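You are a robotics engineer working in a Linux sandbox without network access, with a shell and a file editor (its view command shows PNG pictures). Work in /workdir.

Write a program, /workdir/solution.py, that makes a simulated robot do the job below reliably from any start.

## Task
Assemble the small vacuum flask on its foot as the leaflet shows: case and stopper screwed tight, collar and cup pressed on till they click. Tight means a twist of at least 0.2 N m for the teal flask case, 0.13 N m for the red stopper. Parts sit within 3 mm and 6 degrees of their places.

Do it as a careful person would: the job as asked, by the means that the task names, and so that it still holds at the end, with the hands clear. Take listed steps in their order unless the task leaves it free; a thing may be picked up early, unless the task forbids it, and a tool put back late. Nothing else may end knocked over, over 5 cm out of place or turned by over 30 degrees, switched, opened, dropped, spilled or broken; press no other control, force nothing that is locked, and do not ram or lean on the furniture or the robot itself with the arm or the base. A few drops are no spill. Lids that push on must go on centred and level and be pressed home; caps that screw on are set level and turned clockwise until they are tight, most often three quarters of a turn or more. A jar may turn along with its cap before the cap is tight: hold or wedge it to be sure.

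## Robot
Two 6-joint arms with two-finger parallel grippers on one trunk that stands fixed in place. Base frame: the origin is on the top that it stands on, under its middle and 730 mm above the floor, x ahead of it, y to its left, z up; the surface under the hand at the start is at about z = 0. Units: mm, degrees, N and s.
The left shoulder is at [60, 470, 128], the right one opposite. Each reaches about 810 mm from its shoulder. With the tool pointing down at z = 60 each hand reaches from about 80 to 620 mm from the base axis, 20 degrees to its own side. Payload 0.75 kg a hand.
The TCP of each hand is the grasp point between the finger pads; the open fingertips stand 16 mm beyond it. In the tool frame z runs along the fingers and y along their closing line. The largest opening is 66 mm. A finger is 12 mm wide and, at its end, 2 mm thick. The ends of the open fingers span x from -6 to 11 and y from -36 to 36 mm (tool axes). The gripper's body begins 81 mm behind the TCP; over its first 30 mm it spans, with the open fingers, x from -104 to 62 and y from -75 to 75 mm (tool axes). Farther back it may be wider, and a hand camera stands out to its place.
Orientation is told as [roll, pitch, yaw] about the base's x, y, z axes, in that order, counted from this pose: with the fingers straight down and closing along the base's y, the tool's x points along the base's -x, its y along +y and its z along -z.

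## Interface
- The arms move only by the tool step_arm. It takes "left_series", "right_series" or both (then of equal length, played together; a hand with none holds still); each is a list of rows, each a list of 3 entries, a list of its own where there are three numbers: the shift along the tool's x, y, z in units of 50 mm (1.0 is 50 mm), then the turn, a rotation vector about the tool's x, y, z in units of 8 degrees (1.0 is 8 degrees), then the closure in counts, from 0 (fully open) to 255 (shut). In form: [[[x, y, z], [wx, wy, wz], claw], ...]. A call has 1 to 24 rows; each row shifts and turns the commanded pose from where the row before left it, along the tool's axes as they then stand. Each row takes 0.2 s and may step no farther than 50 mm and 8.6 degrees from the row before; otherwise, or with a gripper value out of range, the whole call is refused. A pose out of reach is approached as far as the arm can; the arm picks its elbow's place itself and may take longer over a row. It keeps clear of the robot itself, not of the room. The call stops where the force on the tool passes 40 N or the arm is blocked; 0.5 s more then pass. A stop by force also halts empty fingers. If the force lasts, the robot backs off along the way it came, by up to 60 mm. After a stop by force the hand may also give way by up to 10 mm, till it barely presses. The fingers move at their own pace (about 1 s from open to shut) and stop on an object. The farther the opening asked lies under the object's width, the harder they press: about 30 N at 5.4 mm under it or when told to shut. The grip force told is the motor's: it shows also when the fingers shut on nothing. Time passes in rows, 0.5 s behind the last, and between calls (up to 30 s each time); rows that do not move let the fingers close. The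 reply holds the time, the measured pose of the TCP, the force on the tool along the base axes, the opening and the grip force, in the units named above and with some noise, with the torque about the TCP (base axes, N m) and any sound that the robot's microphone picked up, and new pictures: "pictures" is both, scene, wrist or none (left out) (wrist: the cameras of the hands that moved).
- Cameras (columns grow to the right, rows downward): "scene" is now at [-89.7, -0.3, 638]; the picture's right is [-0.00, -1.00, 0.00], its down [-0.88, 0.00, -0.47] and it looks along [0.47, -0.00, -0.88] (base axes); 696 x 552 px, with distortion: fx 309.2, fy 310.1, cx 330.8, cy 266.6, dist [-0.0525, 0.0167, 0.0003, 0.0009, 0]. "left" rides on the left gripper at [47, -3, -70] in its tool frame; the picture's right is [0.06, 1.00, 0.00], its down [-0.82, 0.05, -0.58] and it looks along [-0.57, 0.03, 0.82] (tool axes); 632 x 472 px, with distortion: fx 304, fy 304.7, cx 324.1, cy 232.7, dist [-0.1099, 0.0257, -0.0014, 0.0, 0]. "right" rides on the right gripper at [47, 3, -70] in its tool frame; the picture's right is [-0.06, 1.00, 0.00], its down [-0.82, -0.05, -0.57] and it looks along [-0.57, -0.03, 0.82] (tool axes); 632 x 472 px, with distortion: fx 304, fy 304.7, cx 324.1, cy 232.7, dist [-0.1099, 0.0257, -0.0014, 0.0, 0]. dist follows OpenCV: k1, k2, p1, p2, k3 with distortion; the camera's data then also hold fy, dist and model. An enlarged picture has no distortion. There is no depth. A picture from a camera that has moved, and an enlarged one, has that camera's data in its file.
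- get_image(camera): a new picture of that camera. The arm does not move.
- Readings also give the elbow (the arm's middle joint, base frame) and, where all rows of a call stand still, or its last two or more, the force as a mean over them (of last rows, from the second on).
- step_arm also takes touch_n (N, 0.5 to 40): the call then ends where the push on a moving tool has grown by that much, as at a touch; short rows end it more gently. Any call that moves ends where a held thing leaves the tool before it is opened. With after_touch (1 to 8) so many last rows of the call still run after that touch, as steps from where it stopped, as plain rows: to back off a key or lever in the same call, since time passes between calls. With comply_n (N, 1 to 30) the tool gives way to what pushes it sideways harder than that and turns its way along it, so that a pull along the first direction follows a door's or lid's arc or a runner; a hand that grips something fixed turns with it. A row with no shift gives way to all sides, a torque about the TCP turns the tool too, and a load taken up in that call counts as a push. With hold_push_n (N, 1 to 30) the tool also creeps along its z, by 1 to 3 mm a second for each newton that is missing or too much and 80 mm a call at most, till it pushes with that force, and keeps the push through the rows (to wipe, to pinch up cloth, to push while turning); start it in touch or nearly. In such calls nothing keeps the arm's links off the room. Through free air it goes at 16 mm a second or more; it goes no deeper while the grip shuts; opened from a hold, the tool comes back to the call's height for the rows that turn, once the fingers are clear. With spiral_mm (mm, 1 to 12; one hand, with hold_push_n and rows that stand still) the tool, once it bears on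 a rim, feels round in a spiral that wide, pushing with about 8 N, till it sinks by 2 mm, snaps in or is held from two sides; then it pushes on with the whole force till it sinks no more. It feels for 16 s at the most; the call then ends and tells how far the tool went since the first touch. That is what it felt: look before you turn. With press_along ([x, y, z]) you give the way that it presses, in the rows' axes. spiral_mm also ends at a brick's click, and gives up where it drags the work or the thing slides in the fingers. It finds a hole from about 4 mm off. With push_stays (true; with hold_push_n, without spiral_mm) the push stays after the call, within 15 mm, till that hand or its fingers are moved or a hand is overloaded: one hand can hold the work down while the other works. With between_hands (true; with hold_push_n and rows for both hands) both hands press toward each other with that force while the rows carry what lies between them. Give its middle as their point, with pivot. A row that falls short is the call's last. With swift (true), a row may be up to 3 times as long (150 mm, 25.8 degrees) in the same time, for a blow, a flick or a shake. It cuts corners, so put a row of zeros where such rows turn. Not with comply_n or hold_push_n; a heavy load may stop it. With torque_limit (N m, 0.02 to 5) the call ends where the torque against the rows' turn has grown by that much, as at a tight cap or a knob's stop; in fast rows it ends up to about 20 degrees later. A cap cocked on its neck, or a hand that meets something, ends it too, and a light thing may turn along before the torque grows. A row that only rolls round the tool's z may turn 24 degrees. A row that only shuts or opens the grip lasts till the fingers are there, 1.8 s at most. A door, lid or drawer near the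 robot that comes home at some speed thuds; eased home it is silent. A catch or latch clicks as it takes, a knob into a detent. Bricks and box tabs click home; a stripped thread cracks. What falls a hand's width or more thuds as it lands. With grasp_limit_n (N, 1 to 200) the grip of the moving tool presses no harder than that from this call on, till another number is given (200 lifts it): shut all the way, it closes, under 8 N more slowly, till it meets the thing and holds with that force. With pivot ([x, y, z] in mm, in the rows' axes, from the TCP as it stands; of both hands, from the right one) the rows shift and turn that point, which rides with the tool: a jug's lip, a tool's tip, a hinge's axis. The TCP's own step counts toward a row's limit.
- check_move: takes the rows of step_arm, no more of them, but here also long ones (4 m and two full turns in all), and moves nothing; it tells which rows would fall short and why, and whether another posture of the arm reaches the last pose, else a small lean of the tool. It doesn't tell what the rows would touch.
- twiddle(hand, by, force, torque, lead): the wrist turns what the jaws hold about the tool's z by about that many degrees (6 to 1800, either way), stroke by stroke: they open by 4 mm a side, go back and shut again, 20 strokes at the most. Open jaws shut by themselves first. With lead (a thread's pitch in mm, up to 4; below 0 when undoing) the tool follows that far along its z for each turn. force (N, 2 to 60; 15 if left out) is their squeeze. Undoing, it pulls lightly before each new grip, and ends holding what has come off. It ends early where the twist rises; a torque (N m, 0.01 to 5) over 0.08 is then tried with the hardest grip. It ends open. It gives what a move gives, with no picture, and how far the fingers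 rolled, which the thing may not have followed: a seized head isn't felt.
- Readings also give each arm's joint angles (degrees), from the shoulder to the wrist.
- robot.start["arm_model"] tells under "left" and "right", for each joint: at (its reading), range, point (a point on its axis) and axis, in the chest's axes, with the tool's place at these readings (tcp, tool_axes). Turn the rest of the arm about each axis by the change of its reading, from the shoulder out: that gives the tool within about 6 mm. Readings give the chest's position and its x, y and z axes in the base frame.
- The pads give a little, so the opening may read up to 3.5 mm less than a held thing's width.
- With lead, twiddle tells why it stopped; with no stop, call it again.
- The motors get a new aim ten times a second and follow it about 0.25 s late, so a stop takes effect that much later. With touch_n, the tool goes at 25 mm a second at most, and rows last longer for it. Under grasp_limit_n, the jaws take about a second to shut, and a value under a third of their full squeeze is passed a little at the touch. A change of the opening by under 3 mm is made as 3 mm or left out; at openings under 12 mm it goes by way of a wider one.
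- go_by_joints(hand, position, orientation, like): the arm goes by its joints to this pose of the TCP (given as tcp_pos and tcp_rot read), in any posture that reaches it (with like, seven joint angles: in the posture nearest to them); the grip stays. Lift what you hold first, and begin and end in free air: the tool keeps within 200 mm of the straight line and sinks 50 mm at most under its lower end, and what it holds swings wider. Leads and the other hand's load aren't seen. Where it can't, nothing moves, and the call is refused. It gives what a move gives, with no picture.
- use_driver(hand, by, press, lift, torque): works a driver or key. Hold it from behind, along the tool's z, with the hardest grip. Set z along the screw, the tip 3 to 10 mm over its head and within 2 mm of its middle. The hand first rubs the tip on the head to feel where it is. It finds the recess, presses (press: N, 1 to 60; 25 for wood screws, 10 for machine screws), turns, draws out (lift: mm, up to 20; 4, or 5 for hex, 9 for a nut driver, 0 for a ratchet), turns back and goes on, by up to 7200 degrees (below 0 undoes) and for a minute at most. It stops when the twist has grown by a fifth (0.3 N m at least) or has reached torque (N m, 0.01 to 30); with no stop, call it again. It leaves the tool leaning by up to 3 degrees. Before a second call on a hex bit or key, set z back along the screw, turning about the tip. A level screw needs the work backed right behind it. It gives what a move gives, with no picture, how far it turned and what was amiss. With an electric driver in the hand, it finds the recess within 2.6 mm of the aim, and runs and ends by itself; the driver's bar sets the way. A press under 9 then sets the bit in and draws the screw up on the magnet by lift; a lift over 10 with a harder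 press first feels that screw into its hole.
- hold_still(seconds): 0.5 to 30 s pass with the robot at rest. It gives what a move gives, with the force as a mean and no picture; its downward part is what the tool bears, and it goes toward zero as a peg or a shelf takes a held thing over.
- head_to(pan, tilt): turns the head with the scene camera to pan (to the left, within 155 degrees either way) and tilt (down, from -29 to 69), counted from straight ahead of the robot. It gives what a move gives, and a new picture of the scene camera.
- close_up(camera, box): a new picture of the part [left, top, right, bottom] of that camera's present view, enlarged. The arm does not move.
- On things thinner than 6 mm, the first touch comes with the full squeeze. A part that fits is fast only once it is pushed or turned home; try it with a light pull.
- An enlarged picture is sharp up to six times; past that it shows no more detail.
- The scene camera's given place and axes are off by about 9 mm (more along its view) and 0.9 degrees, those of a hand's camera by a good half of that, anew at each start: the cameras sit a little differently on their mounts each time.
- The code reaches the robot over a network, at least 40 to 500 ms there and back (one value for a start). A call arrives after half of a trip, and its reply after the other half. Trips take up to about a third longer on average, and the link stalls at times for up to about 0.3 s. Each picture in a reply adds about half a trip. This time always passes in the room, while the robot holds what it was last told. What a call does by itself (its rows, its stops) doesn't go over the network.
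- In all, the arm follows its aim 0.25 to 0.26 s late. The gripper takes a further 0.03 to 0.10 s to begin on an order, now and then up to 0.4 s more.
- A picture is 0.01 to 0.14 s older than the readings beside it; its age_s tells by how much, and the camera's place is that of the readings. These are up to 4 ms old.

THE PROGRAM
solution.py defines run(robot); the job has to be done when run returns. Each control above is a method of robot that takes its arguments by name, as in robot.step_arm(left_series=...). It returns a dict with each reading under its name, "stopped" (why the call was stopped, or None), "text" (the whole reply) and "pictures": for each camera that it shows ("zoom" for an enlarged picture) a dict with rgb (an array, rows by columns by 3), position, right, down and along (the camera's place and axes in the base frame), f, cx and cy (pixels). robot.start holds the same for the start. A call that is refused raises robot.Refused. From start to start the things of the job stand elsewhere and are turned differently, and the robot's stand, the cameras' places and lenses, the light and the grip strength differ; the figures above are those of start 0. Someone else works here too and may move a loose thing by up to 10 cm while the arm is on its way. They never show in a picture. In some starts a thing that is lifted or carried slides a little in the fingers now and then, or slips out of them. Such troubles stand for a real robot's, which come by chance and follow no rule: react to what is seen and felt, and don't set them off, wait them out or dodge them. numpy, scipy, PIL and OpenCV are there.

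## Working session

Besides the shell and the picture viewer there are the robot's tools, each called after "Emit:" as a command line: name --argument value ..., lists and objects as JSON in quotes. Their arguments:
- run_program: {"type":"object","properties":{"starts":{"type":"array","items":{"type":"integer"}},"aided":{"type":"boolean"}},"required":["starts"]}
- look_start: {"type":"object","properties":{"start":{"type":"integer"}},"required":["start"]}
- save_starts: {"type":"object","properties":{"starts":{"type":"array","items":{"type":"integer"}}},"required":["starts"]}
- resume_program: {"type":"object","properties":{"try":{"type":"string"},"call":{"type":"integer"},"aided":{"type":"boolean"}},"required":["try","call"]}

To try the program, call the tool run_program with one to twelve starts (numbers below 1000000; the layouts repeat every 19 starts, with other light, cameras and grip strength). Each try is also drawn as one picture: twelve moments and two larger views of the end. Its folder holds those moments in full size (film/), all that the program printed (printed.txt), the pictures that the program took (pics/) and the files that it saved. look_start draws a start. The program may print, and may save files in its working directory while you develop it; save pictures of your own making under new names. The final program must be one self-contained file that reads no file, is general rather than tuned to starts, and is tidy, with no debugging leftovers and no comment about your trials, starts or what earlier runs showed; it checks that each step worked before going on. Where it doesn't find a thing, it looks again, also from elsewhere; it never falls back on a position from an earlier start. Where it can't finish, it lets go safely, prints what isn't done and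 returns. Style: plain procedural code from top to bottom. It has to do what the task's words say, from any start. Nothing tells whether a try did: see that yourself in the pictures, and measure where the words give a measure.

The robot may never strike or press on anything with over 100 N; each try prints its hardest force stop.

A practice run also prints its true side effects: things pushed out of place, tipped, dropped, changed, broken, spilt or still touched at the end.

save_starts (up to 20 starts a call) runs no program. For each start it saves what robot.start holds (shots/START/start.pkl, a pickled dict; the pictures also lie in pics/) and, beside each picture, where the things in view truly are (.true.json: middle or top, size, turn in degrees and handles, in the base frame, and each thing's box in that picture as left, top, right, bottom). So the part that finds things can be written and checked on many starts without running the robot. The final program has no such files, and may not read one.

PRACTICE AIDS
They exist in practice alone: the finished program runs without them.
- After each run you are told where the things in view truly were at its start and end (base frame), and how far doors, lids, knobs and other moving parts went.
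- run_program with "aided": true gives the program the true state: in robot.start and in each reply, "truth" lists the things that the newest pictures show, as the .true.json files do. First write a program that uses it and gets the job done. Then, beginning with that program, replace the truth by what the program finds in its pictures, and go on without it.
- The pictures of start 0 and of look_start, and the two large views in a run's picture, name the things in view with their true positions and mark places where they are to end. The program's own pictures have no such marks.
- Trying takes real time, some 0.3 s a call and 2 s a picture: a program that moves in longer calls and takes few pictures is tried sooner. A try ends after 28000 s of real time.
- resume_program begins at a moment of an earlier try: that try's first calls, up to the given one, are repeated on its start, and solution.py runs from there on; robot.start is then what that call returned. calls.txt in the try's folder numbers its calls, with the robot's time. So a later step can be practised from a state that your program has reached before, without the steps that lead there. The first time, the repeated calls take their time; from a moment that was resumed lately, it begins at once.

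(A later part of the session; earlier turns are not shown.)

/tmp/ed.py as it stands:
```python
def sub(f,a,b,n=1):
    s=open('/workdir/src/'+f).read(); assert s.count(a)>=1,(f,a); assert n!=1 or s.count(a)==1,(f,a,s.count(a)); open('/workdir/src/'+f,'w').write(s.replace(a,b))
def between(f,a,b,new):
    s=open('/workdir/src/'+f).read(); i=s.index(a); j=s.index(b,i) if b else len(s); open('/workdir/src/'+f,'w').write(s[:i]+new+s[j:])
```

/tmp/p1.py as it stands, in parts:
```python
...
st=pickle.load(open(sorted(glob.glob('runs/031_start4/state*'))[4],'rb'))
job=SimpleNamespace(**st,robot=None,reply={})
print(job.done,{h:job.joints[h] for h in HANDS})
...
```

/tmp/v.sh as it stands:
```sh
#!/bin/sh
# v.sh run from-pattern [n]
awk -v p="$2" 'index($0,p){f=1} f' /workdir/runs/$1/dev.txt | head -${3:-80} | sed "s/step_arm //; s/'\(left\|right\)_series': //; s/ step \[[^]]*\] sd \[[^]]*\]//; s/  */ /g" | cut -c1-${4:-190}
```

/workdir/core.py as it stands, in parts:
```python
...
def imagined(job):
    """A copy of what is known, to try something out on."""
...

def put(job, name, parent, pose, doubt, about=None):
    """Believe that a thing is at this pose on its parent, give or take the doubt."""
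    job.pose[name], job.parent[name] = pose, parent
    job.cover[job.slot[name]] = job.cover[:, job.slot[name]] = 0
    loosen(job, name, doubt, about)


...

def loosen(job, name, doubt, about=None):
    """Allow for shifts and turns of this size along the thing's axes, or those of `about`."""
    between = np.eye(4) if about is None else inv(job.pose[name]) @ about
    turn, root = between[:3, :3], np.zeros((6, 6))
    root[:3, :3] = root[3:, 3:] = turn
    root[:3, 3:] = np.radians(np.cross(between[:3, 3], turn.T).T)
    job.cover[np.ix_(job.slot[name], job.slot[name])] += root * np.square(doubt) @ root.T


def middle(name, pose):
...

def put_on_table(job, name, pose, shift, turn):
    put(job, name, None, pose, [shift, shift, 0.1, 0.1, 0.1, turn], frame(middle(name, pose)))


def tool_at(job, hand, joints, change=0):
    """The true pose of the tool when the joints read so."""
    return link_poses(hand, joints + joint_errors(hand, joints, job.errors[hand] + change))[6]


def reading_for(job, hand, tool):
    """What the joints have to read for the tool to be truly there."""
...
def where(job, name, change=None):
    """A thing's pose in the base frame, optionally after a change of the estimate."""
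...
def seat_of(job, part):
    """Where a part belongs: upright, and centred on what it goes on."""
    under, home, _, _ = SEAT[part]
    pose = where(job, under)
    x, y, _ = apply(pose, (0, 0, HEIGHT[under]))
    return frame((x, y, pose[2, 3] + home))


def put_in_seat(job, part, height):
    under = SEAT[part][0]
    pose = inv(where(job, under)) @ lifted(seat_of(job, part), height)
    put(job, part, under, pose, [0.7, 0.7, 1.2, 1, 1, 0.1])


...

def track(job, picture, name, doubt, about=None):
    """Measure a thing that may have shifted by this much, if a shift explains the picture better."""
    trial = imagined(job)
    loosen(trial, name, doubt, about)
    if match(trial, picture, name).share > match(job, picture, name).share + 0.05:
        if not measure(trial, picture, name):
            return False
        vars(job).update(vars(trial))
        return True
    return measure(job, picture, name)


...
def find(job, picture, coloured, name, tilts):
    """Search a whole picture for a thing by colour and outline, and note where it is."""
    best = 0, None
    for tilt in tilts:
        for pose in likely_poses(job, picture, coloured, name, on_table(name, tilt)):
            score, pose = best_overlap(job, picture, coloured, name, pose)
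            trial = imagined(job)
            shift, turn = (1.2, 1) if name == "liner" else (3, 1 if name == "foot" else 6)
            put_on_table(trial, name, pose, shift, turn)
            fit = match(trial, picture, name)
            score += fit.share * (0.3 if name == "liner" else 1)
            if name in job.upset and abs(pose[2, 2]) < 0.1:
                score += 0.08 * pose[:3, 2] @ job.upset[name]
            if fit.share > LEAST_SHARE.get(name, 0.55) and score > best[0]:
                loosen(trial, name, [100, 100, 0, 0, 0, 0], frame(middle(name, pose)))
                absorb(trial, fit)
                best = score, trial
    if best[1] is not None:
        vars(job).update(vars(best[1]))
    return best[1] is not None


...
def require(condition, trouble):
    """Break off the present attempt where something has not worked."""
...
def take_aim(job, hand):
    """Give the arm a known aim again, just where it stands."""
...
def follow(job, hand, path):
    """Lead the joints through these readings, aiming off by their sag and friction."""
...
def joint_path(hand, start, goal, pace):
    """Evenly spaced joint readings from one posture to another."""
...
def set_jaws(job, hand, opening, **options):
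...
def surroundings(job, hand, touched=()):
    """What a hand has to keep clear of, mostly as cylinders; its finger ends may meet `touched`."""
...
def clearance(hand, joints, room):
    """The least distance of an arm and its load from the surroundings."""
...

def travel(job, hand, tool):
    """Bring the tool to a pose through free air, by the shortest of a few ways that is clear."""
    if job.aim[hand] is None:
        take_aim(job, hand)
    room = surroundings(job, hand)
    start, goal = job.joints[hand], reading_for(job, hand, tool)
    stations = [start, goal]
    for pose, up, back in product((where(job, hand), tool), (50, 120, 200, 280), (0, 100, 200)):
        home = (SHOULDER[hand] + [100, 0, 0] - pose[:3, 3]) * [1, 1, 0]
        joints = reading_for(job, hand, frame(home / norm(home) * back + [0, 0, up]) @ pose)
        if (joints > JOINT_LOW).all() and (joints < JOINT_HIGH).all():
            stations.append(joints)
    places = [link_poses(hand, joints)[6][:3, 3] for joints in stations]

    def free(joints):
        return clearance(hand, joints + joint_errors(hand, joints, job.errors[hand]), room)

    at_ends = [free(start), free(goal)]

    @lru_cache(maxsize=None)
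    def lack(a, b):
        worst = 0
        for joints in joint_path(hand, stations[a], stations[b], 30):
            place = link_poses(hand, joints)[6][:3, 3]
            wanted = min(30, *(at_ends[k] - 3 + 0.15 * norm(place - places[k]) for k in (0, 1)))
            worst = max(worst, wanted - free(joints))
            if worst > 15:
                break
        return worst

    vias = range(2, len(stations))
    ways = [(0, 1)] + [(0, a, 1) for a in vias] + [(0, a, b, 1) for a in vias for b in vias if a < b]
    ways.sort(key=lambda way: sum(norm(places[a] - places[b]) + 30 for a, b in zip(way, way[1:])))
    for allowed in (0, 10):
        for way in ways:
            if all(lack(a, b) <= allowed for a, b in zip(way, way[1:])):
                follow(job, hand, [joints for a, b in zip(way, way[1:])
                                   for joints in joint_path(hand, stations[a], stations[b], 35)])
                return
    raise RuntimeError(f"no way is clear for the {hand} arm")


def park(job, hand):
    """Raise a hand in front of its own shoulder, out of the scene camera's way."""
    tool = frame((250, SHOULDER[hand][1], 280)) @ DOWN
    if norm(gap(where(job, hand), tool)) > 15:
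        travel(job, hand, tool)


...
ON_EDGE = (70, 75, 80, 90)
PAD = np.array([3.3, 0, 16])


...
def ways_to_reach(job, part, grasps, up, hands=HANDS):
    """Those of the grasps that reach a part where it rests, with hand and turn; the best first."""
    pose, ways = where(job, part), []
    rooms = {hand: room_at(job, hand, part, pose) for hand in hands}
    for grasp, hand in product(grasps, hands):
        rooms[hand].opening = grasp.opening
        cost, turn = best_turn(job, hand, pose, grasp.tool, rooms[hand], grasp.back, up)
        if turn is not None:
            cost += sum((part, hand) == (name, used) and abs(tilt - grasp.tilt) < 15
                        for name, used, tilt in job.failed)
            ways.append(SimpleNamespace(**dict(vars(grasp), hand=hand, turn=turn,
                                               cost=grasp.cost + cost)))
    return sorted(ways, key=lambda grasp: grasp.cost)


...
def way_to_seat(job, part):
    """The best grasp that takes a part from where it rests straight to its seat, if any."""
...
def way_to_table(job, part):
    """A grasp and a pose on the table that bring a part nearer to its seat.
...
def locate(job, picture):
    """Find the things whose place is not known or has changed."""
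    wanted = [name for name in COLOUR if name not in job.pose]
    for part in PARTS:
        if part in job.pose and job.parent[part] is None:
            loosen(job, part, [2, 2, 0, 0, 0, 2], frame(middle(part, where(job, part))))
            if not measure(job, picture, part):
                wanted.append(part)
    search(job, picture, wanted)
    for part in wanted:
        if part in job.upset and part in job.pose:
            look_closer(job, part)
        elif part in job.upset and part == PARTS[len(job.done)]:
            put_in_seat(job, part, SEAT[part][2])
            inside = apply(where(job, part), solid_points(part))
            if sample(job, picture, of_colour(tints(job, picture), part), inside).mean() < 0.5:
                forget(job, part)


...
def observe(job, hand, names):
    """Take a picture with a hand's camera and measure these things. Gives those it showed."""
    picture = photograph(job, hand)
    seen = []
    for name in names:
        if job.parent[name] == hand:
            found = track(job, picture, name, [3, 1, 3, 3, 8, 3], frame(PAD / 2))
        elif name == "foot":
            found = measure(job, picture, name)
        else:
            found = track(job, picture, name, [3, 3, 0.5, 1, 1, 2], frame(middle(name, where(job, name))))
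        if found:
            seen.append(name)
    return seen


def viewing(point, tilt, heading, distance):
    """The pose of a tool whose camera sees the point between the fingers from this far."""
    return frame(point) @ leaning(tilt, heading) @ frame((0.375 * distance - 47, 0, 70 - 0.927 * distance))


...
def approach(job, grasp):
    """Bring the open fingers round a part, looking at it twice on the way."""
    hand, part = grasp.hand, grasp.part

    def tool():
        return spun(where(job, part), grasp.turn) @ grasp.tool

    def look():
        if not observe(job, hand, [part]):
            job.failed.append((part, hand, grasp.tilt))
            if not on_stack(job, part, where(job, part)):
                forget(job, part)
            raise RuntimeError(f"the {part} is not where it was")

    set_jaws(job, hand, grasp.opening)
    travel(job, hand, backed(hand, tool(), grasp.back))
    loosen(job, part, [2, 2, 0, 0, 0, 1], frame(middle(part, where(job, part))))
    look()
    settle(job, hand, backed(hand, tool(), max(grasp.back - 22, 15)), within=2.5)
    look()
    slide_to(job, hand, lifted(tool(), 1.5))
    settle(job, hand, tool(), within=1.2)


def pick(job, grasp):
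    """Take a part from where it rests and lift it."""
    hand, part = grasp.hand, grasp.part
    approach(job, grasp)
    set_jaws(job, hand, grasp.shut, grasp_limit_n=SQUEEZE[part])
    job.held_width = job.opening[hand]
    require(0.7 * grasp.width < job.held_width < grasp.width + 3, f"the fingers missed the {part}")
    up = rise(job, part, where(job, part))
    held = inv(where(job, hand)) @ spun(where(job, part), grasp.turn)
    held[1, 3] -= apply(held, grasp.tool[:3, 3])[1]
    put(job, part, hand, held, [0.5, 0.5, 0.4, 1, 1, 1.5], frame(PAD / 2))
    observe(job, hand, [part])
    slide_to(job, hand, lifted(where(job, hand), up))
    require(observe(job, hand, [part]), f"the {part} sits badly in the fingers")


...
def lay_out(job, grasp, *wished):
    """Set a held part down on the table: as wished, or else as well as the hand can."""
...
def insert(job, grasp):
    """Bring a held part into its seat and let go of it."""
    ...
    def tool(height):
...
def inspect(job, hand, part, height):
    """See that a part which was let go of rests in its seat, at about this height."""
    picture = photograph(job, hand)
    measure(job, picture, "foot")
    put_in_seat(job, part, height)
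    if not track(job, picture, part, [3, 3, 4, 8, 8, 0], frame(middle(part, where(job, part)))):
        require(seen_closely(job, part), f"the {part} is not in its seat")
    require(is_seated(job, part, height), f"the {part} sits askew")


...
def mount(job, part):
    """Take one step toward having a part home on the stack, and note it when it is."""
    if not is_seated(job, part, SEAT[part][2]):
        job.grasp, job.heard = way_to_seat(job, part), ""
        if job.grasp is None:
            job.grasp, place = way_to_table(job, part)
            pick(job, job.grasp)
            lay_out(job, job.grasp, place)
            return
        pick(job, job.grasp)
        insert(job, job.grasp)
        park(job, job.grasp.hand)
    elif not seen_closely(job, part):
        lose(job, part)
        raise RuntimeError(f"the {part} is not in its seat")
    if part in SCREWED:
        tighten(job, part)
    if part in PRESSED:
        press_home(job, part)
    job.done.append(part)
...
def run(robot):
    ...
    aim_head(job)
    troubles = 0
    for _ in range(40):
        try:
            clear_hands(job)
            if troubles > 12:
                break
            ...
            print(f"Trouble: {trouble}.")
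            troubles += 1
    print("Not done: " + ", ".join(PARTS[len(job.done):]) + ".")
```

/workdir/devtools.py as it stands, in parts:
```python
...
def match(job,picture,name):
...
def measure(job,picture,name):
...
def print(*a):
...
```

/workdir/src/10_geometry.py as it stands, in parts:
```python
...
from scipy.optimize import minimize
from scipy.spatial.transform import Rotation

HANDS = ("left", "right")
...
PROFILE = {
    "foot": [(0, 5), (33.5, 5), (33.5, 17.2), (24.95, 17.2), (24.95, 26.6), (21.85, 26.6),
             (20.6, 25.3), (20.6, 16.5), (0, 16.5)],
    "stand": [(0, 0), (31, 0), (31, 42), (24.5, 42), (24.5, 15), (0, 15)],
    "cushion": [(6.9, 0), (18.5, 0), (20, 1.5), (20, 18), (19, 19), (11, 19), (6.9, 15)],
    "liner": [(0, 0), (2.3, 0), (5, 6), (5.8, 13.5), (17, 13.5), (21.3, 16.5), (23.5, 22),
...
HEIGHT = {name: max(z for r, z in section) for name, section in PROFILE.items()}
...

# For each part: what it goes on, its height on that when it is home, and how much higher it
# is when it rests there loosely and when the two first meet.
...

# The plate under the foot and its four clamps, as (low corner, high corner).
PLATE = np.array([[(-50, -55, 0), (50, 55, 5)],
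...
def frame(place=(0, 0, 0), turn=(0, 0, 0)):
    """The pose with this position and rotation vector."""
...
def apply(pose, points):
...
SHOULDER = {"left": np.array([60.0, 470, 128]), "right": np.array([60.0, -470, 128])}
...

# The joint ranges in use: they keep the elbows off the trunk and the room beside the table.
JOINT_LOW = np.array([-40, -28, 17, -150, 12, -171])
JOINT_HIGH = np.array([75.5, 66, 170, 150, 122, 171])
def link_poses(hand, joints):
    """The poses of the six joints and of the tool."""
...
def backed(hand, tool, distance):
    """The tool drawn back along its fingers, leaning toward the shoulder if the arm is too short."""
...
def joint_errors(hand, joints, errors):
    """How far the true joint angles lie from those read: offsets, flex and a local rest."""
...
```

```bash
cd /workdir; cp -r src /tmp/src_031; python3 - <<'E'
exec(open('/tmp/ed.py').read())
between('10_geometry.py','# For each part: what it goes on','# The plate under','''# For each part: what it goes on, its height over the table when it is home, and how much
# higher it is when it rests there loosely and when the two first meet.
SEAT = {"cushion": ("foot", 17.3, 0, 9.3), "liner": ("cushion", 23, 0, 13.5),
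        "ring": ("liner", 145.5, 0, 28.5), "seal": ("liner", 166.3, 0, 8),
        "case": ("foot", 18, 8, 160), "collar": ("case", 183, 1.3, 11),
        "stopper": ("collar", 189.5, 10, 14.5), "cup": ("collar", 166, 1.5, 53)}

''')
sub('20_estimate.py','''    pose = where(job, under)
    x, y, _ = apply(pose, (0, 0, HEIGHT[under]))
    return frame((x, y, pose[2, 3] + home))''','''    x, y, _ = apply(where(job, under), (0, 0, HEIGHT[under]))
    return frame((x, y, home))''')
sub('20_estimate.py','def put(job, name, parent, pose, doubt, about=None):','def put(job, name, parent, pose, doubt):')
sub('20_estimate.py','    loosen(job, name, doubt, about)\n','    loosen(job, name, doubt)\n')
between('20_estimate.py','def loosen(','    turn, root = between','''def loosen(job, name, doubt):
    """Allow for shifts and turns of this size.

    A part in a hand moves about the pads, a loose one about its middle along the table's
    axes, and anything else about its own origin.
    """
    pose = about = job.pose[name]
    if name in PROFILE and job.parent[name] in HANDS:
        about = frame(PAD / 2)
    elif name in PROFILE and job.parent[name] is None:
        about = frame(middle(name, pose))
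    between = inv(pose) @ about
''')
between('20_estimate.py','def put_on_table','def tool_at','')
sub('20_estimate.py','put(job, part, under, pose, [0.7, 0.7, 1.2, 1, 1, 0.1])','put(job, part, under, pose, [0.7, 0.7, 1, 1, 1, 0.1])')
sub('60_plan.py','PAD = np.array([3.3, 0, 16])\n','')
sub('10_geometry.py','''# The joint ranges in use''','''# Midway between the fingertips.
PAD = np.array([3.3, 0, 16])

# The joint ranges in use''')
between('30_outline.py','def track(','        if not measure(trial','''def track(job, picture, name, doubt):
    """Measure a thing that may have shifted this much, if a shift explains the picture better."""
    trial = imagined(job)
    loosen(trial, name, doubt)
    shifted, unmoved = match(trial, picture, name), match(job, picture, name)
    if (shifted.share - unmoved.share) * shifted.count > 12:
''')
sub('40_find.py','put_on_table(trial, name, pose, shift, turn)','put(trial, name, None, pose, [shift, shift, 0.1, 0.1, 0.1, turn])')
sub('40_find.py','[100, 100, 0, 0, 0, 0], frame(middle(name, pose)))','[100, 100, 0, 0, 0, 0])')
sub('70_look.py','[2, 2, 0, 0, 0, 2], frame(middle(part, where(job, part))))','[2, 2, 0, 0, 0, 2])')
between('70_look.py','''    seen = []
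    for name in names:''','def viewing','''    seen = []
    for name in names:
        if name == "foot":
            found = measure(job, picture, name)
        elif job.parent[name] == hand:
            found = track(job, picture, name, [3, 1, 3, 3, 8, 3])
        elif job.parent[name] is None:
            found = track(job, picture, name, [3, 3, 0.5, 1, 1, 2])
        else:
            found = track(job, picture, name, [0.7, 0.7, 0.5, 2, 2, 0])
        if found:
            seen.append(name)
    return seen


''')
sub('80_steps.py','[2, 2, 0, 0, 0, 1], frame(middle(part, where(job, part))))','[2, 2, 0, 0, 0, 1])')
sub('80_steps.py','[0.5, 0.5, 0.4, 1, 1, 1.5], frame(PAD / 2))','[0.5, 0.5, 0.4, 1, 1, 1.5])')
sub('80_steps.py','[3, 3, 4, 8, 8, 0], frame(middle(part, where(job, part)))):','[3, 3, 4, 8, 8, 0]):')
sub('80_steps.py','''            job.failed.append((part, hand, grasp.tilt))
''','')
sub('80_steps.py','''    set_jaws(job, hand, grasp.opening)
    travel(job, hand, backed(hand, tool(), grasp.back))''','''    job.grasp = grasp
    set_jaws(job, hand, grasp.opening)
    travel(job, hand, backed(hand, tool(), grasp.back))''')
between('80_steps.py','''        job.grasp, job.heard = way_to_seat''','    elif not seen_closely','''        grasp, job.heard = way_to_seat(job, part), ""
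        if grasp is None:
            grasp, place = way_to_table(job, part)
            pick(job, grasp)
            lay_out(job, grasp, place)
            return
        pick(job, grasp)
        insert(job, grasp)
        park(job, grasp.hand)
''')
sub('80_steps.py','''    troubles = 0
''','')
sub('80_steps.py','if troubles > 12:','if len(job.failed) > 14:')
sub('80_steps.py','            troubles += 1\n','            job.failed.append(job.grasp)\n')
sub('60_plan.py','''            cost += sum((part, hand) == (name, used) and abs(tilt - grasp.tilt) < 15
                        for name, used, tilt in job.failed)
''','''            failures = [other for other in job.failed if other and other.part == part
                        and other.hand == hand and abs(other.tilt - grasp.tilt) < 15]
            cost += 0.3 * len(failures) ** 2
''')
between('50_motion.py','def travel(','def park(','''def travel(job, hand, tool):
    """Bring the tool to a pose through free air, by a short way that is clear."""
    if job.aim[hand] is None:
        take_aim(job, hand)
    room = surroundings(job, hand)
    stations = [job.joints[hand], reading_for(job, hand, tool)]
    for pose, up, back in product((where(job, hand), tool), (50, 120, 200, 280), (0, 100, 200)):
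        home = (SHOULDER[hand] + [100, 0, 0] - pose[:3, 3]) * [1, 1, 0]
        joints = reading_for(job, hand, frame(home / norm(home) * back + [0, 0, up]) @ pose)
        stations.append(np.clip(joints, JOINT_LOW, JOINT_HIGH))
    places = np.array([link_poses(hand, joints)[6][:3, 3] for joints in stations])

    def free(joints):
        return clearance(hand, joints + joint_errors(hand, joints, job.errors[hand]), room)

    at_ends = np.array([free(joints) for joints in stations[:2]])

    def toll(a, b):
        """What a leg costs beyond its length, for passing nearer to things than is wanted."""
        lack = 0
        for joints in joint_path(hand, stations[a], stations[b], 30):
            from_ends = norm(link_poses(hand, joints)[6][:3, 3] - places[:2], axis=1)
            lack = max(lack, min(30, *(at_ends - 3 + 0.15 * from_ends)) - free(joints))
            if lack > 10:
                return np.inf
        return 60 * lack

    costs, checked = norm(places[:, None] - places, axis=2) + 30, set()
    while True:
        lengths, onward = dijkstra(costs, indices=1, return_predecessors=True)
        require(lengths[0] < np.inf, f"no way is clear for the {hand} arm")
        legs = [(0, onward[0])]
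        while legs[-1][1] != 1:
            legs.append((legs[-1][1], onward[legs[-1][1]]))
        if checked.issuperset(legs):
            break
        for a, b in set(legs) - checked:
            costs[b, a] += toll(a, b)
        checked.update(legs)
    follow(job, hand, [joints for a, b in legs
                       for joints in joint_path(hand, stations[a], stations[b], 35)])


''')
sub('10_geometry.py','from scipy.spatial.transform','from scipy.sparse.csgraph import dijkstra\nfrom scipy.spatial.transform')
E
./build.sh devtools.py; grep -n "put_on_table\|about" core.py | head; cat >> /tmp/p1.py <<'E'
import time
core.follow=lambda job,hand,path:[print(link_poses(hand,j)[6][:3,3].round(),round(clearance(hand,j+joint_errors(hand,j,job.errors[hand]),room))) for j in path]
job.aim[hand]=job.tool[hand];t=time.time();travel(job,hand,tool);print(time.time()-t)
E
sed -i 's/^job=SimpleNamespace(\*\*st,robot=None,reply={})/job=SimpleNamespace(**st,robot=None,reply={});job.failed=[]/' /tmp/p1.py; python3 /tmp/p1.py | tail -32
```

```text
300:    A part in a hand moves about the pads, a loose one about its middle along the table's
301:    axes, and anything else about its own origin.
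303:    pose = about = job.pose[name]
305:        about = frame(PAD / 2)
307:        about = frame(middle(name, pose))
308:    between = inv(pose) @ about
811:    view, about = inv(where(job, picture["viewer"])), frame(middle(name, pose))
815:        return about @ frame((*step[:2], 0), (0, 0, step[2] * turning)) @ inv(about) @ pose
1223:    """The least awkward turn of a grip about a part's axis, with room to draw back and to lift."""
1573:    """The turn about its axis with which the held part is best set down at a goal, if any."""
['cushion', 'liner'] {'left': array([ -0.61, -31.44, 109.09,   0.16, 101.66,  -4.28]), 'right': array([  0.31, -30.25, 109.04,  -1.22, 101.53,   0.87])}
left 0 320 1.4311502521319186
right 10 50 1.22
left 0 320 1.43
right 0 60 1.44
right 20 60 1.49
left 10 320 1.6
right -20 350 1.74
right 30 150 1.81
left 20 200 1.93
right -30 340 1.97
right 40 150 2.11
left -20 20 2.14
left 30 200 2.17
[66.01 45.   52.42  0.07 82.67 22.11] 31.920369021699088
50 0 [66.01 44.37 44.02  0.07 91.71 22.11] True [33, 32]
50 100 [63.78 21.13 83.65  0.07 75.31 19.88] True [15, -2, -11, -2, 3]
50 200 [ 60.33   3.69 108.44   0.07  67.94  16.43] True [13, -8, -12, -5, 1, -13, -7, 16]
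120 0 [ 66.01  54.19  11.46   0.07 114.39  22.1 ] False [39, 42, 42, 52, 55]
120 100 [63.78 19.16 73.16  0.07 87.79 19.88] True [18, 4, 20, 10, 5, 5]
120 200 [60.33  0.29 98.81  0.07 81.01 16.43] True [15, -4, 11, 7, 10, -4, -9, 8, 26]
200 0 [ 66.01  47.74  11.43   0.07 120.85  22.1 ] False [35, 35, 35, 53, 52, 47, 53]
200 100 [ 63.78  21.33  54.37   0.07 104.39  19.88] True [24, 14, 34, 29, 24, 27, 51, 73]
200 200 [60.33  0.06 83.75  0.07 96.29 16.43] True [19, 4, 24, 17, 12, 12, 19, 34, 49, 62, 73]
280 0 [ 66.01  42.06  11.4    0.07 126.53  22.1 ] False [33, 32, 35, 48, 46, 43, 56, 80, 102]
280 100 [ 63.78  36.55  11.36   0.07 132.04  19.87] False [31, 28, 35, 48, 47, 43, 57, 81, 104, 126, 147]
280 200 [ 60.33   4.56  62.22   0.07 113.28  16.42] True [22, 10, 32, 28, 22, 30, 53, 75, 97, 117, 135, 153]Traceback (most recent call last):
  File "<stdin>", line 92, in <module>
  File "<string>", line 4, in between
ValueError: substring not found
Traceback (most recent call last):
  File "/tmp/p1.py", line 16, in <module>
    job.aim[hand]=job.tool[hand];t=time.time();travel(job,hand,tool);print(time.time()-t)
                                               ~~~~~~^^^^^^^^^^^^^^^
  File "/workdir/core.py", line 1144, in travel
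    raise RuntimeError(f"no way is clear for the {hand} arm")
RuntimeError: no way is clear for the left arm
```

```bash
cd /workdir; grep -n "def travel" src/*; python3 - <<'E'
exec(open('/tmp/ed.py').read())
between('60_plan.py','def travel(','def park(','''def travel(job, hand, tool):
    """Bring the tool to a pose through free air, by a short way that is clear."""
    if job.aim[hand] is None:
        take_aim(job, hand)
    room = surroundings(job, hand)
    stations = [job.joints[hand], reading_for(job, hand, tool)]
    for pose, up, back in product((where(job, hand), tool), (50, 120, 200, 280), (0, 100, 200)):
        home = (SHOULDER[hand] + [100, 0, 0] - pose[:3, 3]) * [1, 1, 0]
        joints = reading_for(job, hand, frame(home / norm(home) * back + [0, 0, up]) @ pose)
        stations.append(np.clip(joints, JOINT_LOW, JOINT_HIGH))
    places = np.array([link_poses(hand, joints)[6][:3, 3] for joints in stations])

    def free(joints):
        return clearance(hand, joints + joint_errors(hand, joints, job.errors[hand]), room)

    at_ends = np.array([free(joints) for joints in stations[:2]])

    def toll(a, b):
        """What a leg costs beyond its length, for passing nearer to things than is wanted."""
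        lack = 0
        for joints in joint_path(hand, stations[a], stations[b], 30):
            from_ends = norm(link_poses(hand, joints)[6][:3, 3] - places[:2], axis=1)
            lack = max(lack, min(30, *(at_ends - 3 + 0.15 * from_ends)) - free(joints))
            if lack > 10:
                return np.inf
        return 60 * lack

    costs, checked = norm(places[:, None] - places, axis=2) + 30, set()
    while True:
        lengths, onward = dijkstra(costs, indices=1, return_predecessors=True)
        require(lengths[0] < np.inf, f"no way is clear for the {hand} arm")
        legs = [(0, onward[0])]
        while legs[-1][1] != 1:
            legs.append((legs[-1][1], onward[legs[-1][1]]))
        if checked.issuperset(legs):
            break
        for a, b in set(legs) - checked:
            costs[b, a] += toll(a, b)
        checked.update(legs)
    follow(job, hand, [joints for a, b in legs
                       for joints in joint_path(hand, stations[a], stations[b], 35)])


''')
sub('10_geometry.py','from scipy.spatial.transform','from scipy.sparse.csgraph import dijkstra\nfrom scipy.spatial.transform')
E
./build.sh devtools.py; python3 /tmp/p1.py | tail -32; cat /tmp/t7.py
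```

```text
src/60_plan.py:91:def travel(job, hand, tool):
120 200 [60.33  0.29 98.81  0.07 81.01 16.43] True [15, -4, 11, 7, 10, -4, -9, 8, 26]
200 0 [ 66.01  47.74  11.43   0.07 120.85  22.1 ] False [35, 35, 35, 53, 52, 47, 53]
200 100 [ 63.78  21.33  54.37   0.07 104.39  19.88] True [24, 14, 34, 29, 24, 27, 51, 73]
200 200 [60.33  0.06 83.75  0.07 96.29 16.43] True [19, 4, 24, 17, 12, 12, 19, 34, 49, 62, 73]
280 0 [ 66.01  42.06  11.4    0.07 126.53  22.1 ] False [33, 32, 35, 48, 46, 43, 56, 80, 102]
280 100 [ 63.78  36.55  11.36   0.07 132.04  19.87] False [31, 28, 35, 48, 47, 43, 57, 81, 104, 126, 147]
280 200 [ 60.33   4.56  62.22   0.07 113.28  16.42] True [22, 10, 32, 28, 22, 30, 53, 75, 97, 117, 135, 153]
[269. 460. 288.] 126
[288. 447. 295.] 142
[306. 431. 300.] 160
[323. 413. 304.] 178
[339. 393. 306.] 179
[354. 372. 307.] 164
[367. 348. 306.] 150
[377. 323. 304.] 137
[386. 297. 300.] 127
[393. 269. 295.] 117
[396. 240. 288.] 110
[397. 211. 280.] 106
[396. 182. 270.] 103
[391. 152. 259.] 94
[383. 123. 247.] 79
[373.  95. 234.] 69
[360.  67. 220.] 63
[344.  41. 204.] 63
[325.  17. 188.] 63
[304.  -6. 171.] 55
[280. -26. 153.] 51
[285. -36. 123.] 37
[286. -38.  91.] 38
[284. -34.  59.] 32
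0.21041154861450195
import sys; sys.path.insert(0,'/tmp')
from sc import *
import time,core
def parked(job):
    for h in HANDS: job.joints[h]=joints_for(h,frame((250, SHOULDER[h][1], 280)) @ DOWN)
for s in range(19,38):
    job,pics,T=load(s);pic=prepared(mosaic(pics[1:],750),'scene camera');t=time.time();parked(job)
    job.leaflet=find_leaflet(job,pic,tints(job,pic));T['stand']=frame((62,129,0))@T['foot']
    for n in T: put(job,n,None,T[n],[.1]*6)
    out=[];t=time.time()
    for n in PARTS:
        p=way_to_seat(job,n)
        if not p:
            p,pl=way_to_table(job,n);out.append(f'[{n} relay {p.hand} {p.tilt} to {pl[:3,3].round()}]')
        elif p.cost>2.5: out.append(f"{n[:3]}:{p.hand[0]}{p.tilt},{p.opening}({p.cost:.1f})")
        put(job,n,None,lifted(seat_of(job,n),SEAT[n][2]),[.1]*6)
        try:
            if n in SCREWED: g=from_above(job,n,*SCREWED[n][:2],[0]);out.append(f'T{g.hand[0]}{g.back}({g.cost:.1f})')
            if n=='stopper':
                b=from_beside(job,other_hand(g.hand),'collar',11);out.append(f'HOLD{b.tilt}({b.cost:.1f})')
                job.joints[b.hand]=reading_for(job,b.hand,spun(where(job,'collar'),b.turn)@b.tool);job.opening[b.hand]=47
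                tool=spun(where(job,n),g.turn)@g.tool;room=room_at(job,g.hand,n,where(job,n));room.opening=50
                out.append('free %.0f'%min(clearance(g.hand,joints_for(g.hand,spun(lifted(tool,-10),a)),room) for a in range(0,360,10)));parked(job);job.opening[b.hand]=66
            if n in PRESSED: g=from_above(job,n,-4,PRESSED[n],(0,10,-10,20,-20));out.append(f'P{g.hand[0]}{g.tilt},{g.back}({g.cost:.1f})')
        except RuntimeError as e: out.append(str(e))
        put(job,n,None,seat_of(job,n),[.1]*6);job.done.append(n)
    print(s,T['foot'][:2,3],' '.join(out),round(time.time()-t),flush=True)
```

Emit:
run_program --starts '[4,6,7,8]' --aided true

```text
start 4: the program ran to its end; ended at 457 s after 247 calls; force stops 0; side effects: fl seal is still touched; picture: runs/032_start4/film.png
truly, at the start (base frame, mm): black liner cushion middle [241.0, -145.0, 10.0], turned 88.0 degrees; silvered glass liner middle [391.0, 288.0, 24.0], turned -127.0 degrees; orange shoulder ring middle [281.0, -32.0, 7.0], turned -81.0 degrees; white mouth seal middle [201.0, 391.0, 6.0], turned -88.0 degrees; teal flask case middle [107.0, -135.0, 24.0], turned -36.0 degrees; cream pouring collar middle [360.0, -44.0, 11.0], turned 59.0 degrees; red stopper middle [414.0, 73.0, 15.0], turned -51.0 degrees; cream cup middle [335.0, -280.0, 29.0], turned 68.0 degrees; flask foot middle [250.0, 80.0, 16.0], turned -90.0 degrees; flask leaflet middle [574.0, 80.0, 133.0], turned -90.0 degrees
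truly, at the end (base frame, mm): black liner cushion middle [249.0, 79.0, 27.0], turned 69.0 degrees; silvered glass liner middle [249.0, 78.0, 99.0], turned -29.0 degrees; orange shoulder ring middle [249.0, 78.0, 152.0], turned -80.0 degrees; white mouth seal middle [239.0, 101.0, 422.0], turned -8.0 degrees; teal flask case middle [107.0, -135.0, 24.0], turned -36.0 degrees; cream pouring collar middle [360.0, -44.0, 11.0], turned 59.0 degrees; red stopper middle [414.0, 73.0, 15.0], turned -51.0 degrees; cream cup middle [335.0, -280.0, 29.0], turned 68.0 degrees; flask foot middle [250.0, 80.0, 16.0], turned -90.0 degrees
#223 Trouble: the seal does not go into its seat.
#224 Trouble: there is no place to put the seal down.
#225 Trouble: there is no place to put the seal down.
#226 Trouble: there is no place to put the seal down.
#227 Trouble: there is no place to put the seal down.
#228 Trouble: there is no place to put the seal down.
#229 Trouble: there is no place to put the seal down.
#230 Trouble: there is no place to put the seal down.
#231 Trouble: there is no place to put the seal down.
#232 Trouble: there is no place to put the seal down.
#233 Trouble: there is no place to put the seal down.
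#234 Trouble: there is no place to put the seal down.
#235 Trouble: there is no place to put the seal down.
#236 Trouble: there is no place to put the seal down.
#237 Trouble: there is no place to put the seal down.
#238 Trouble: there is no place to put the seal down.
#239 Trouble: there is no place to put the seal down.
#240 Trouble: there is no place to put the seal down.
#241 Trouble: there is no place to put the seal down.
#242 Trouble: there is no place to put the seal down.
#243 Trouble: there is no place to put the seal down.
#244 Trouble: there is no place to put the seal down.
#245 Trouble: there is no place to put the seal down.
#246 Trouble: there is no place to put the seal down.
#247 Trouble: there is no place to put the seal down.
#247 Trouble: there is no place to put the seal down.
#247 Trouble: there is no place to put the seal down.
#247 Trouble: there is no place to put the seal down.
#247 Trouble: there is no place to put the seal down.
#247 Trouble: there is no place to put the seal down.
#247 Trouble: there is no place to put the seal down.
#247 Trouble: there is no place to put the seal down.
#247 Trouble: there is no place to put the seal down.
#247 Trouble: there is no place to put the seal down.
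#247 Trouble: there is no place to put the seal down.
#247 Trouble: there is no place to put the seal down.
#247 Trouble: there is no place to put the seal down.
#247 Not done: seal, case, collar, stopper, cup.

start 6: the program ran to its end; ended at 378 s after 244 calls; force stops 0; side effects: fl seal is still touched; picture: runs/032_start6/film.png
truly, at the start (base frame, mm): black liner cushion middle [161.0, 31.0, 10.0], turned -119.0 degrees; silvered glass liner middle [383.0, 282.0, 24.0], turned -74.0 degrees; orange shoulder ring middle [449.0, 80.0, 7.0], turned 98.0 degrees; white mouth seal middle [209.0, 133.0, 6.0], turned -146.0 degrees; teal flask case middle [443.0, -162.0, 24.0], turned -166.0 degrees; cream pouring collar middle [129.0, 101.0, 11.0], turned -7.0 degrees; red stopper middle [192.0, -141.0, 15.0], turned 27.0 degrees; cream cup middle [212.0, -241.0, 29.0], turned -19.0 degrees; flask foot middle [300.0, 30.0, 16.0], turned -90.0 degrees; flask leaflet middle [624.0, 30.0, 133.0], turned -90.0 degrees
truly, at the end (base frame, mm): black liner cushion middle [300.0, 30.0, 27.0], turned 1.0 degrees; silvered glass liner middle [299.0, 31.0, 99.0], turned -28.0 degrees; orange shoulder ring middle [300.0, 31.0, 152.0], turned 115.0 degrees; white mouth seal middle [292.0, 45.0, 320.0], turned -105.0 degrees; teal flask case middle [443.0, -162.0, 24.0], turned -166.0 degrees; cream pouring collar middle [129.0, 101.0, 11.0], turned -7.0 degrees; red stopper middle [192.0, -141.0, 15.0], turned 27.0 degrees; cream cup middle [212.0, -241.0, 29.0], turned -19.0 degrees; flask foot middle [300.0, 30.0, 16.0], turned -90.0 degrees; flask leaflet middle [624.0, 30.0, 133.0], turned -90.0 degrees
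#129 Trouble: the ring is not where it was.
#230 Trouble: the seal does not go into its seat.
#231 Trouble: there is no place to put the seal down.
#232 Trouble: there is no place to put the seal down.
#233 Trouble: there is no place to put the seal down.
#234 Trouble: there is no place to put the seal down.
#235 Trouble: there is no place to put the seal down.
#236 Trouble: there is no place to put the seal down.
#237 Trouble: there is no place to put the seal down.
#238 Trouble: there is no place to put the seal down.
#239 Trouble: there is no place to put the seal down.
#240 Trouble: there is no place to put the seal down.
#241 Trouble: there is no place to put the seal down.
#242 Trouble: there is no place to put the seal down.
#243 Trouble: there is no place to put the seal down.
#244 Trouble: there is no place to put the seal down.
#244 Trouble: there is no place to put the seal down.
#244 Trouble: there is no place to put the seal down.
#244 Trouble: there is no place to put the seal down.
#244 Trouble: there is no place to put the seal down.
#244 Trouble: there is no place to put the seal down.
#244 Trouble: there is no place to put the seal down.
#244 Trouble: there is no place to put the seal down.
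#244 Trouble: there is no place to put the seal down.
#244 Trouble: there is no place to put the seal down.
#244 Trouble: there is no place to put the seal down.
#244 Trouble: there is no place to put the seal down.
#244 Trouble: there is no place to put the seal down.
#244 Trouble: there is no place to put the seal down.
#244 Trouble: there is no place to put the seal down.
#244 Trouble: there is no place to put the seal down.
#244 Trouble: there is no place to put the seal down.
#244 Trouble: there is no place to put the seal down.
#244 Trouble: there is no place to put the seal down.
#244 Trouble: there is no place to put the seal down.
#244 Trouble: there is no place to put the seal down.
#244 Trouble: there is no place to put the seal down.
#244 Not done: seal, case, collar, stopper, cup.

start 7: the program ran to its end; ended at 971 s after 571 calls; force stops 0; side effects: none; picture: runs/032_start7/film.png
truly, at the start (base frame, mm): black liner cushion middle [165.0, -90.0, 10.0], turned -92.0 degrees; silvered glass liner middle [230.0, 158.0, 24.0], turned 121.0 degrees; orange shoulder ring middle [362.0, 373.0, 7.0], turned -160.0 degrees; white mouth seal middle [414.0, 268.0, 6.0], turned -89.0 degrees; teal flask case middle [350.0, -78.0, 24.0], turned 111.0 degrees; cream pouring collar middle [446.0, 68.0, 11.0], turned 93.0 degrees; red stopper middle [194.0, -257.0, 15.0], turned -67.0 degrees; cream cup middle [310.0, -170.0, 29.0], turned 175.0 degrees; flask foot middle [300.0, 30.0, 16.0], turned -90.0 degrees; flask leaflet middle [607.0, -6.0, 133.0], turned -85.0 degrees
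truly, at the end (base frame, mm): teal flask case middle [306.0, 40.0, 105.0], turned -122.0 degrees; cream cup middle [300.0, 30.0, 194.0], turned -166.0 degrees; burnt flower die middle [270.0, 640.0, 16.0], turned -90.0 degrees; silver foil guide middle [310.0, 820.0, 40.0], turned -90.0 degrees; new flower die middle [310.0, 820.0, 32.0], turned -90.0 degrees; black die frame middle [310.0, 820.0, 29.0], turned -90.0 degrees
#571 The flask is assembled.

start 8: the program ran to its end; ended at 878 s after 569 calls; force stops 0; side effects: none; picture: runs/032_start8/film.png
truly, at the start (base frame, mm): black liner cushion middle [237.0, -204.0, 10.0], turned 153.0 degrees; silvered glass liner middle [474.0, -205.0, 24.0], turned -136.0 degrees; orange shoulder ring middle [309.0, 160.0, 7.0], turned 65.0 degrees; white mouth seal middle [195.0, -89.0, 6.0], turned 118.0 degrees; teal flask case middle [472.0, 68.0, 24.0], turned 167.0 degrees; cream pouring collar middle [291.0, -309.0, 11.0], turned 167.0 degrees; red stopper middle [337.0, -171.0, 15.0], turned -171.0 degrees; cream cup middle [457.0, -96.0, 29.0], turned -90.0 degrees; flask foot middle [300.0, -70.0, 16.0], turned -90.0 degrees; flask leaflet middle [627.0, -62.0, 133.0], turned -91.0 degrees
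truly, at the end (base frame, mm): teal flask case middle [289.0, -73.0, 105.0], turned 16.0 degrees; cream pouring collar middle [300.0, -70.0, 194.0], turned -174.0 degrees; red stopper middle [300.0, -70.0, 204.0], turned 138.0 degrees; cream cup middle [300.0, -70.0, 194.0], turned -148.0 degrees; burnt flower die middle [270.0, 540.0, 16.0], turned -90.0 degrees; silver foil guide middle [310.0, 720.0, 40.0], turned -90.0 degrees; new flower die middle [310.0, 720.0, 32.0], turned -90.0 degrees; black die frame middle [310.0, 720.0, 29.0], turned -90.0 degrees
#486 Trouble: the cup is not where it was.
#494 Trouble: the cup is not where it was.
#569 The flask is assembled.
```

```bash
cd /workdir; /tmp/v.sh 032_start4 "> mount seal" 62 170 | tail -52
```

```text
 #170 292.7s l {1} at [207.5 378.7 21.2] F [1.3, 0.4, 1.6] open 26.9 grip 0.0 
 #171 295.0s l {2, 'grasp_limit_n': 10} at [207.1 379.1 20.1] F [1.7, -1.1, 4.4] open 8.9 grip 17.6 
 053@172 left seal share 0.89 n 149 surprise 1.6 est-true [-0.74 0.65 0.64] tilt 1.5/2
 #173 297.8s l {4} at [204.4 379. 52.3] F [-0.3, -0.1, -2.4] open 8.9 grip 17.8 
 054@174 left seal share 0.86 n 144 surprise 0.5 est-true [-0.26 0.93 0.71] tilt 2.2/3
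< pick None cpu 0.8
> insert
 #175 303.3s l {16} at seat+[ 1.3 2.1 32. ] 0.2deg F [-1.5, 3.9, -1.3] open 8.6 grip 16.5 
 055@176 left seal share 0.86 n 145 surprise 1.0 est-true [-1.63 1.33 1.86] tilt 4.0/4
 056@176 left foot share 0.90 n 83 surprise 1.3 est-true [-0.46 0.65 -4.08] tilt 0.2/0
 057@176 left liner share 0.82 n 145 surprise 1.1 est-true [-0.4 0.26 0.96] tilt 0.3/0
 058@176 left ring share 0.92 n 208 surprise 2.1 est-true [-0.77 1.14 1.92] tilt 0.4/0
 #177 305.7s l {1} at seat+[-0.1 0.1 29.4] 0.5deg F [-1.2, 3.4, -2.2] open 8.6 grip 17.8 
 #178 306.6s l {1} at seat+[ 0.5 -1.9 23. ] 0.3deg F [0.9, -0.3, 0.9] open 8.6 grip 16.7 
 #179 307.5s l {1} at seat+[-1.5 -0.5 18.6] 0.4deg F [1.2, -3.2, 1.3] open 8.6 grip 16.9 
 #180 308.5s l {1} at seat+[-0.1 0.4 18.6] 0.3deg F [1.5, -3.3, -0.8] open 8.6 grip 16.9 
> lower left seal 13 1.2
 #181 309.4s l {1} at seat+[ 0.4 -0.5 17.5] 0.1deg F [1.1, -3.1, 1.4] open 8.6 grip 17.0 
 #182 310.3s l {1} at seat+[ 1.5 -0.4 15.7] 0.2deg F [2.0, -2.7, 0.9] open 8.6 grip 17.0 
 #183 311.2s l {1} at seat+[-0.2 0.6 14.2] 0.3deg F [1.4, -2.3, -0.6] open 8.6 grip 17.3 
 #184 312.1s l {1} at seat+[-0.3 0.8 13.9] 0.3deg F [0.8, -1.9, 1.3] open 8.6 grip 17.4 
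 #185 313.0s l {1} at seat+[-0.2 0.2 12.9] 0.1deg F [1.3, -1.6, 0.9] open 8.6 grip 16.7 
< lower 12.920092217758281 cpu 0.0
 059@186 left seal share 0.85 n 140 surprise 0.2 est-true [-1.11 1.14 2.13] tilt 0.2/1
 060@186 left foot share 0.91 n 134 surprise 1.8 est-true [-0.71 -0.01 -3.75] tilt 0.1/0
 061@186 left liner share 0.93 n 101 surprise 1.1 est-true [-0.47 0.4 0.37] tilt 0.3/0
 062@186 left ring share 0.93 n 181 surprise 1.5 est-true [-0.73 0.87 1.76] tilt 0.3/0
> lower left seal 9.5 0.8
 #187 315.5s l {1} at seat+[ 0.6 0.8 11.3] 0.1deg F [0.1, -0.8, 1.5] open 8.6 grip 17.2 
 #188 316.4s l {1} at seat+[-0.4 -0.1 10.5] 0.3deg F [0.1, -0.4, 1.2] open 8.6 grip 17.3 
 #189 317.2s l {1} at seat+[-0.9 -0.2 8.7] 0.4deg F [1.0, -1.9, 2.5] open 8.6 grip 17.5 
< lower 8.710466456301816 cpu 0.0
 #190 318.1s l {1} at seat+[-0.6 0.5 8.1] 0.3deg F [-0.1, -1.0, 1.5] open 8.6 grip 17.3 
 #191 319.0s l {1} at seat+[1.1 0.5 8.1] 0.3deg F [-0.4, 0.5, 0.1] open 8.6 grip 17.4 
 #192 319.9s l {1} at seat+[0.8 0.3 7.9] 0.2deg F [0.7, -0.4, 0.6] open 8.6 grip 17.0 
 #193 320.8s l {1} at seat+[-0.1 -0.4 7.8] 0.2deg F [0.4, -0.1, 1.0] open 8.6 grip 16.8 
> lower left seal -1 1.2
 #194 321.7s l {1} at seat+[-0.3 -0.6 6.1] 0.2deg F [0.8, -1.9, 5.2] open 8.6 grip 17.1 
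 #195 322.6s l {1} at seat+[ 0.5 -1.8 5.7] 0.6deg F [1.1, -1.2, 10.3] open 8.6 grip 17.5 
< lower 5.679582132385093 cpu 0.0
 #196 323.7s l {2} at seat+[-0.9 -0.3 18.2] 0.3deg F [0.7, 0.3, -2.0] open 8.6 grip 17.9 
 #197 324.8s l {1} at seat+[-1.1 0.4 28.5] 0.2deg F [-1.3, 0.3, -2.5] open 8.6 grip 17.4 
 063@198 left seal share 0.84 n 140 surprise 0.3 est-true [-0.87 0.98 2.16] tilt 0.2/1
 064@198 left foot share 0.85 n 117 surprise 1.1 est-true [-0.28 0.16 -3.75] tilt 0.1/0
 065@198 left liner share 0.85 n 151 surprise 0.9 est-true [-0.48 0.36 1.04] tilt 0.3/0
 066@198 left ring share 0.91 n 202 surprise 1.3 est-true [-0.85 0.85 1.91] tilt 0.3/0
 #199 327.3s l {1} at seat+[ 0.8 -0.6 30.4] 0.4deg F [0.6, -1.4, 0.9] open 8.6 grip 17.3 
 #200 328.2s l {1} at seat+[ 1.4 -0.2 23.3] 0.6deg F [0.2, 0.3, 1.0] open 8.6 grip 17.8 
 #201 329.1s l {1} at seat+[-0.1 0.7 20.3] 0.3deg F [-0.5, -0.2, 1.2] open 8.6 grip 17.0 
> lower left seal 13 1.2
 #202 330.0s l {1} at seat+[-0.3 -0.1 17.6] 0.3deg F [0.2, -0.7, 1.3] open 8.6 grip 17.1 
 #203 330.9s l {1} at seat+[-0.2 0.2 14.9] 0.3deg F [-0.6, 0.3, 1.7] open 8.6 grip 16.9 
```

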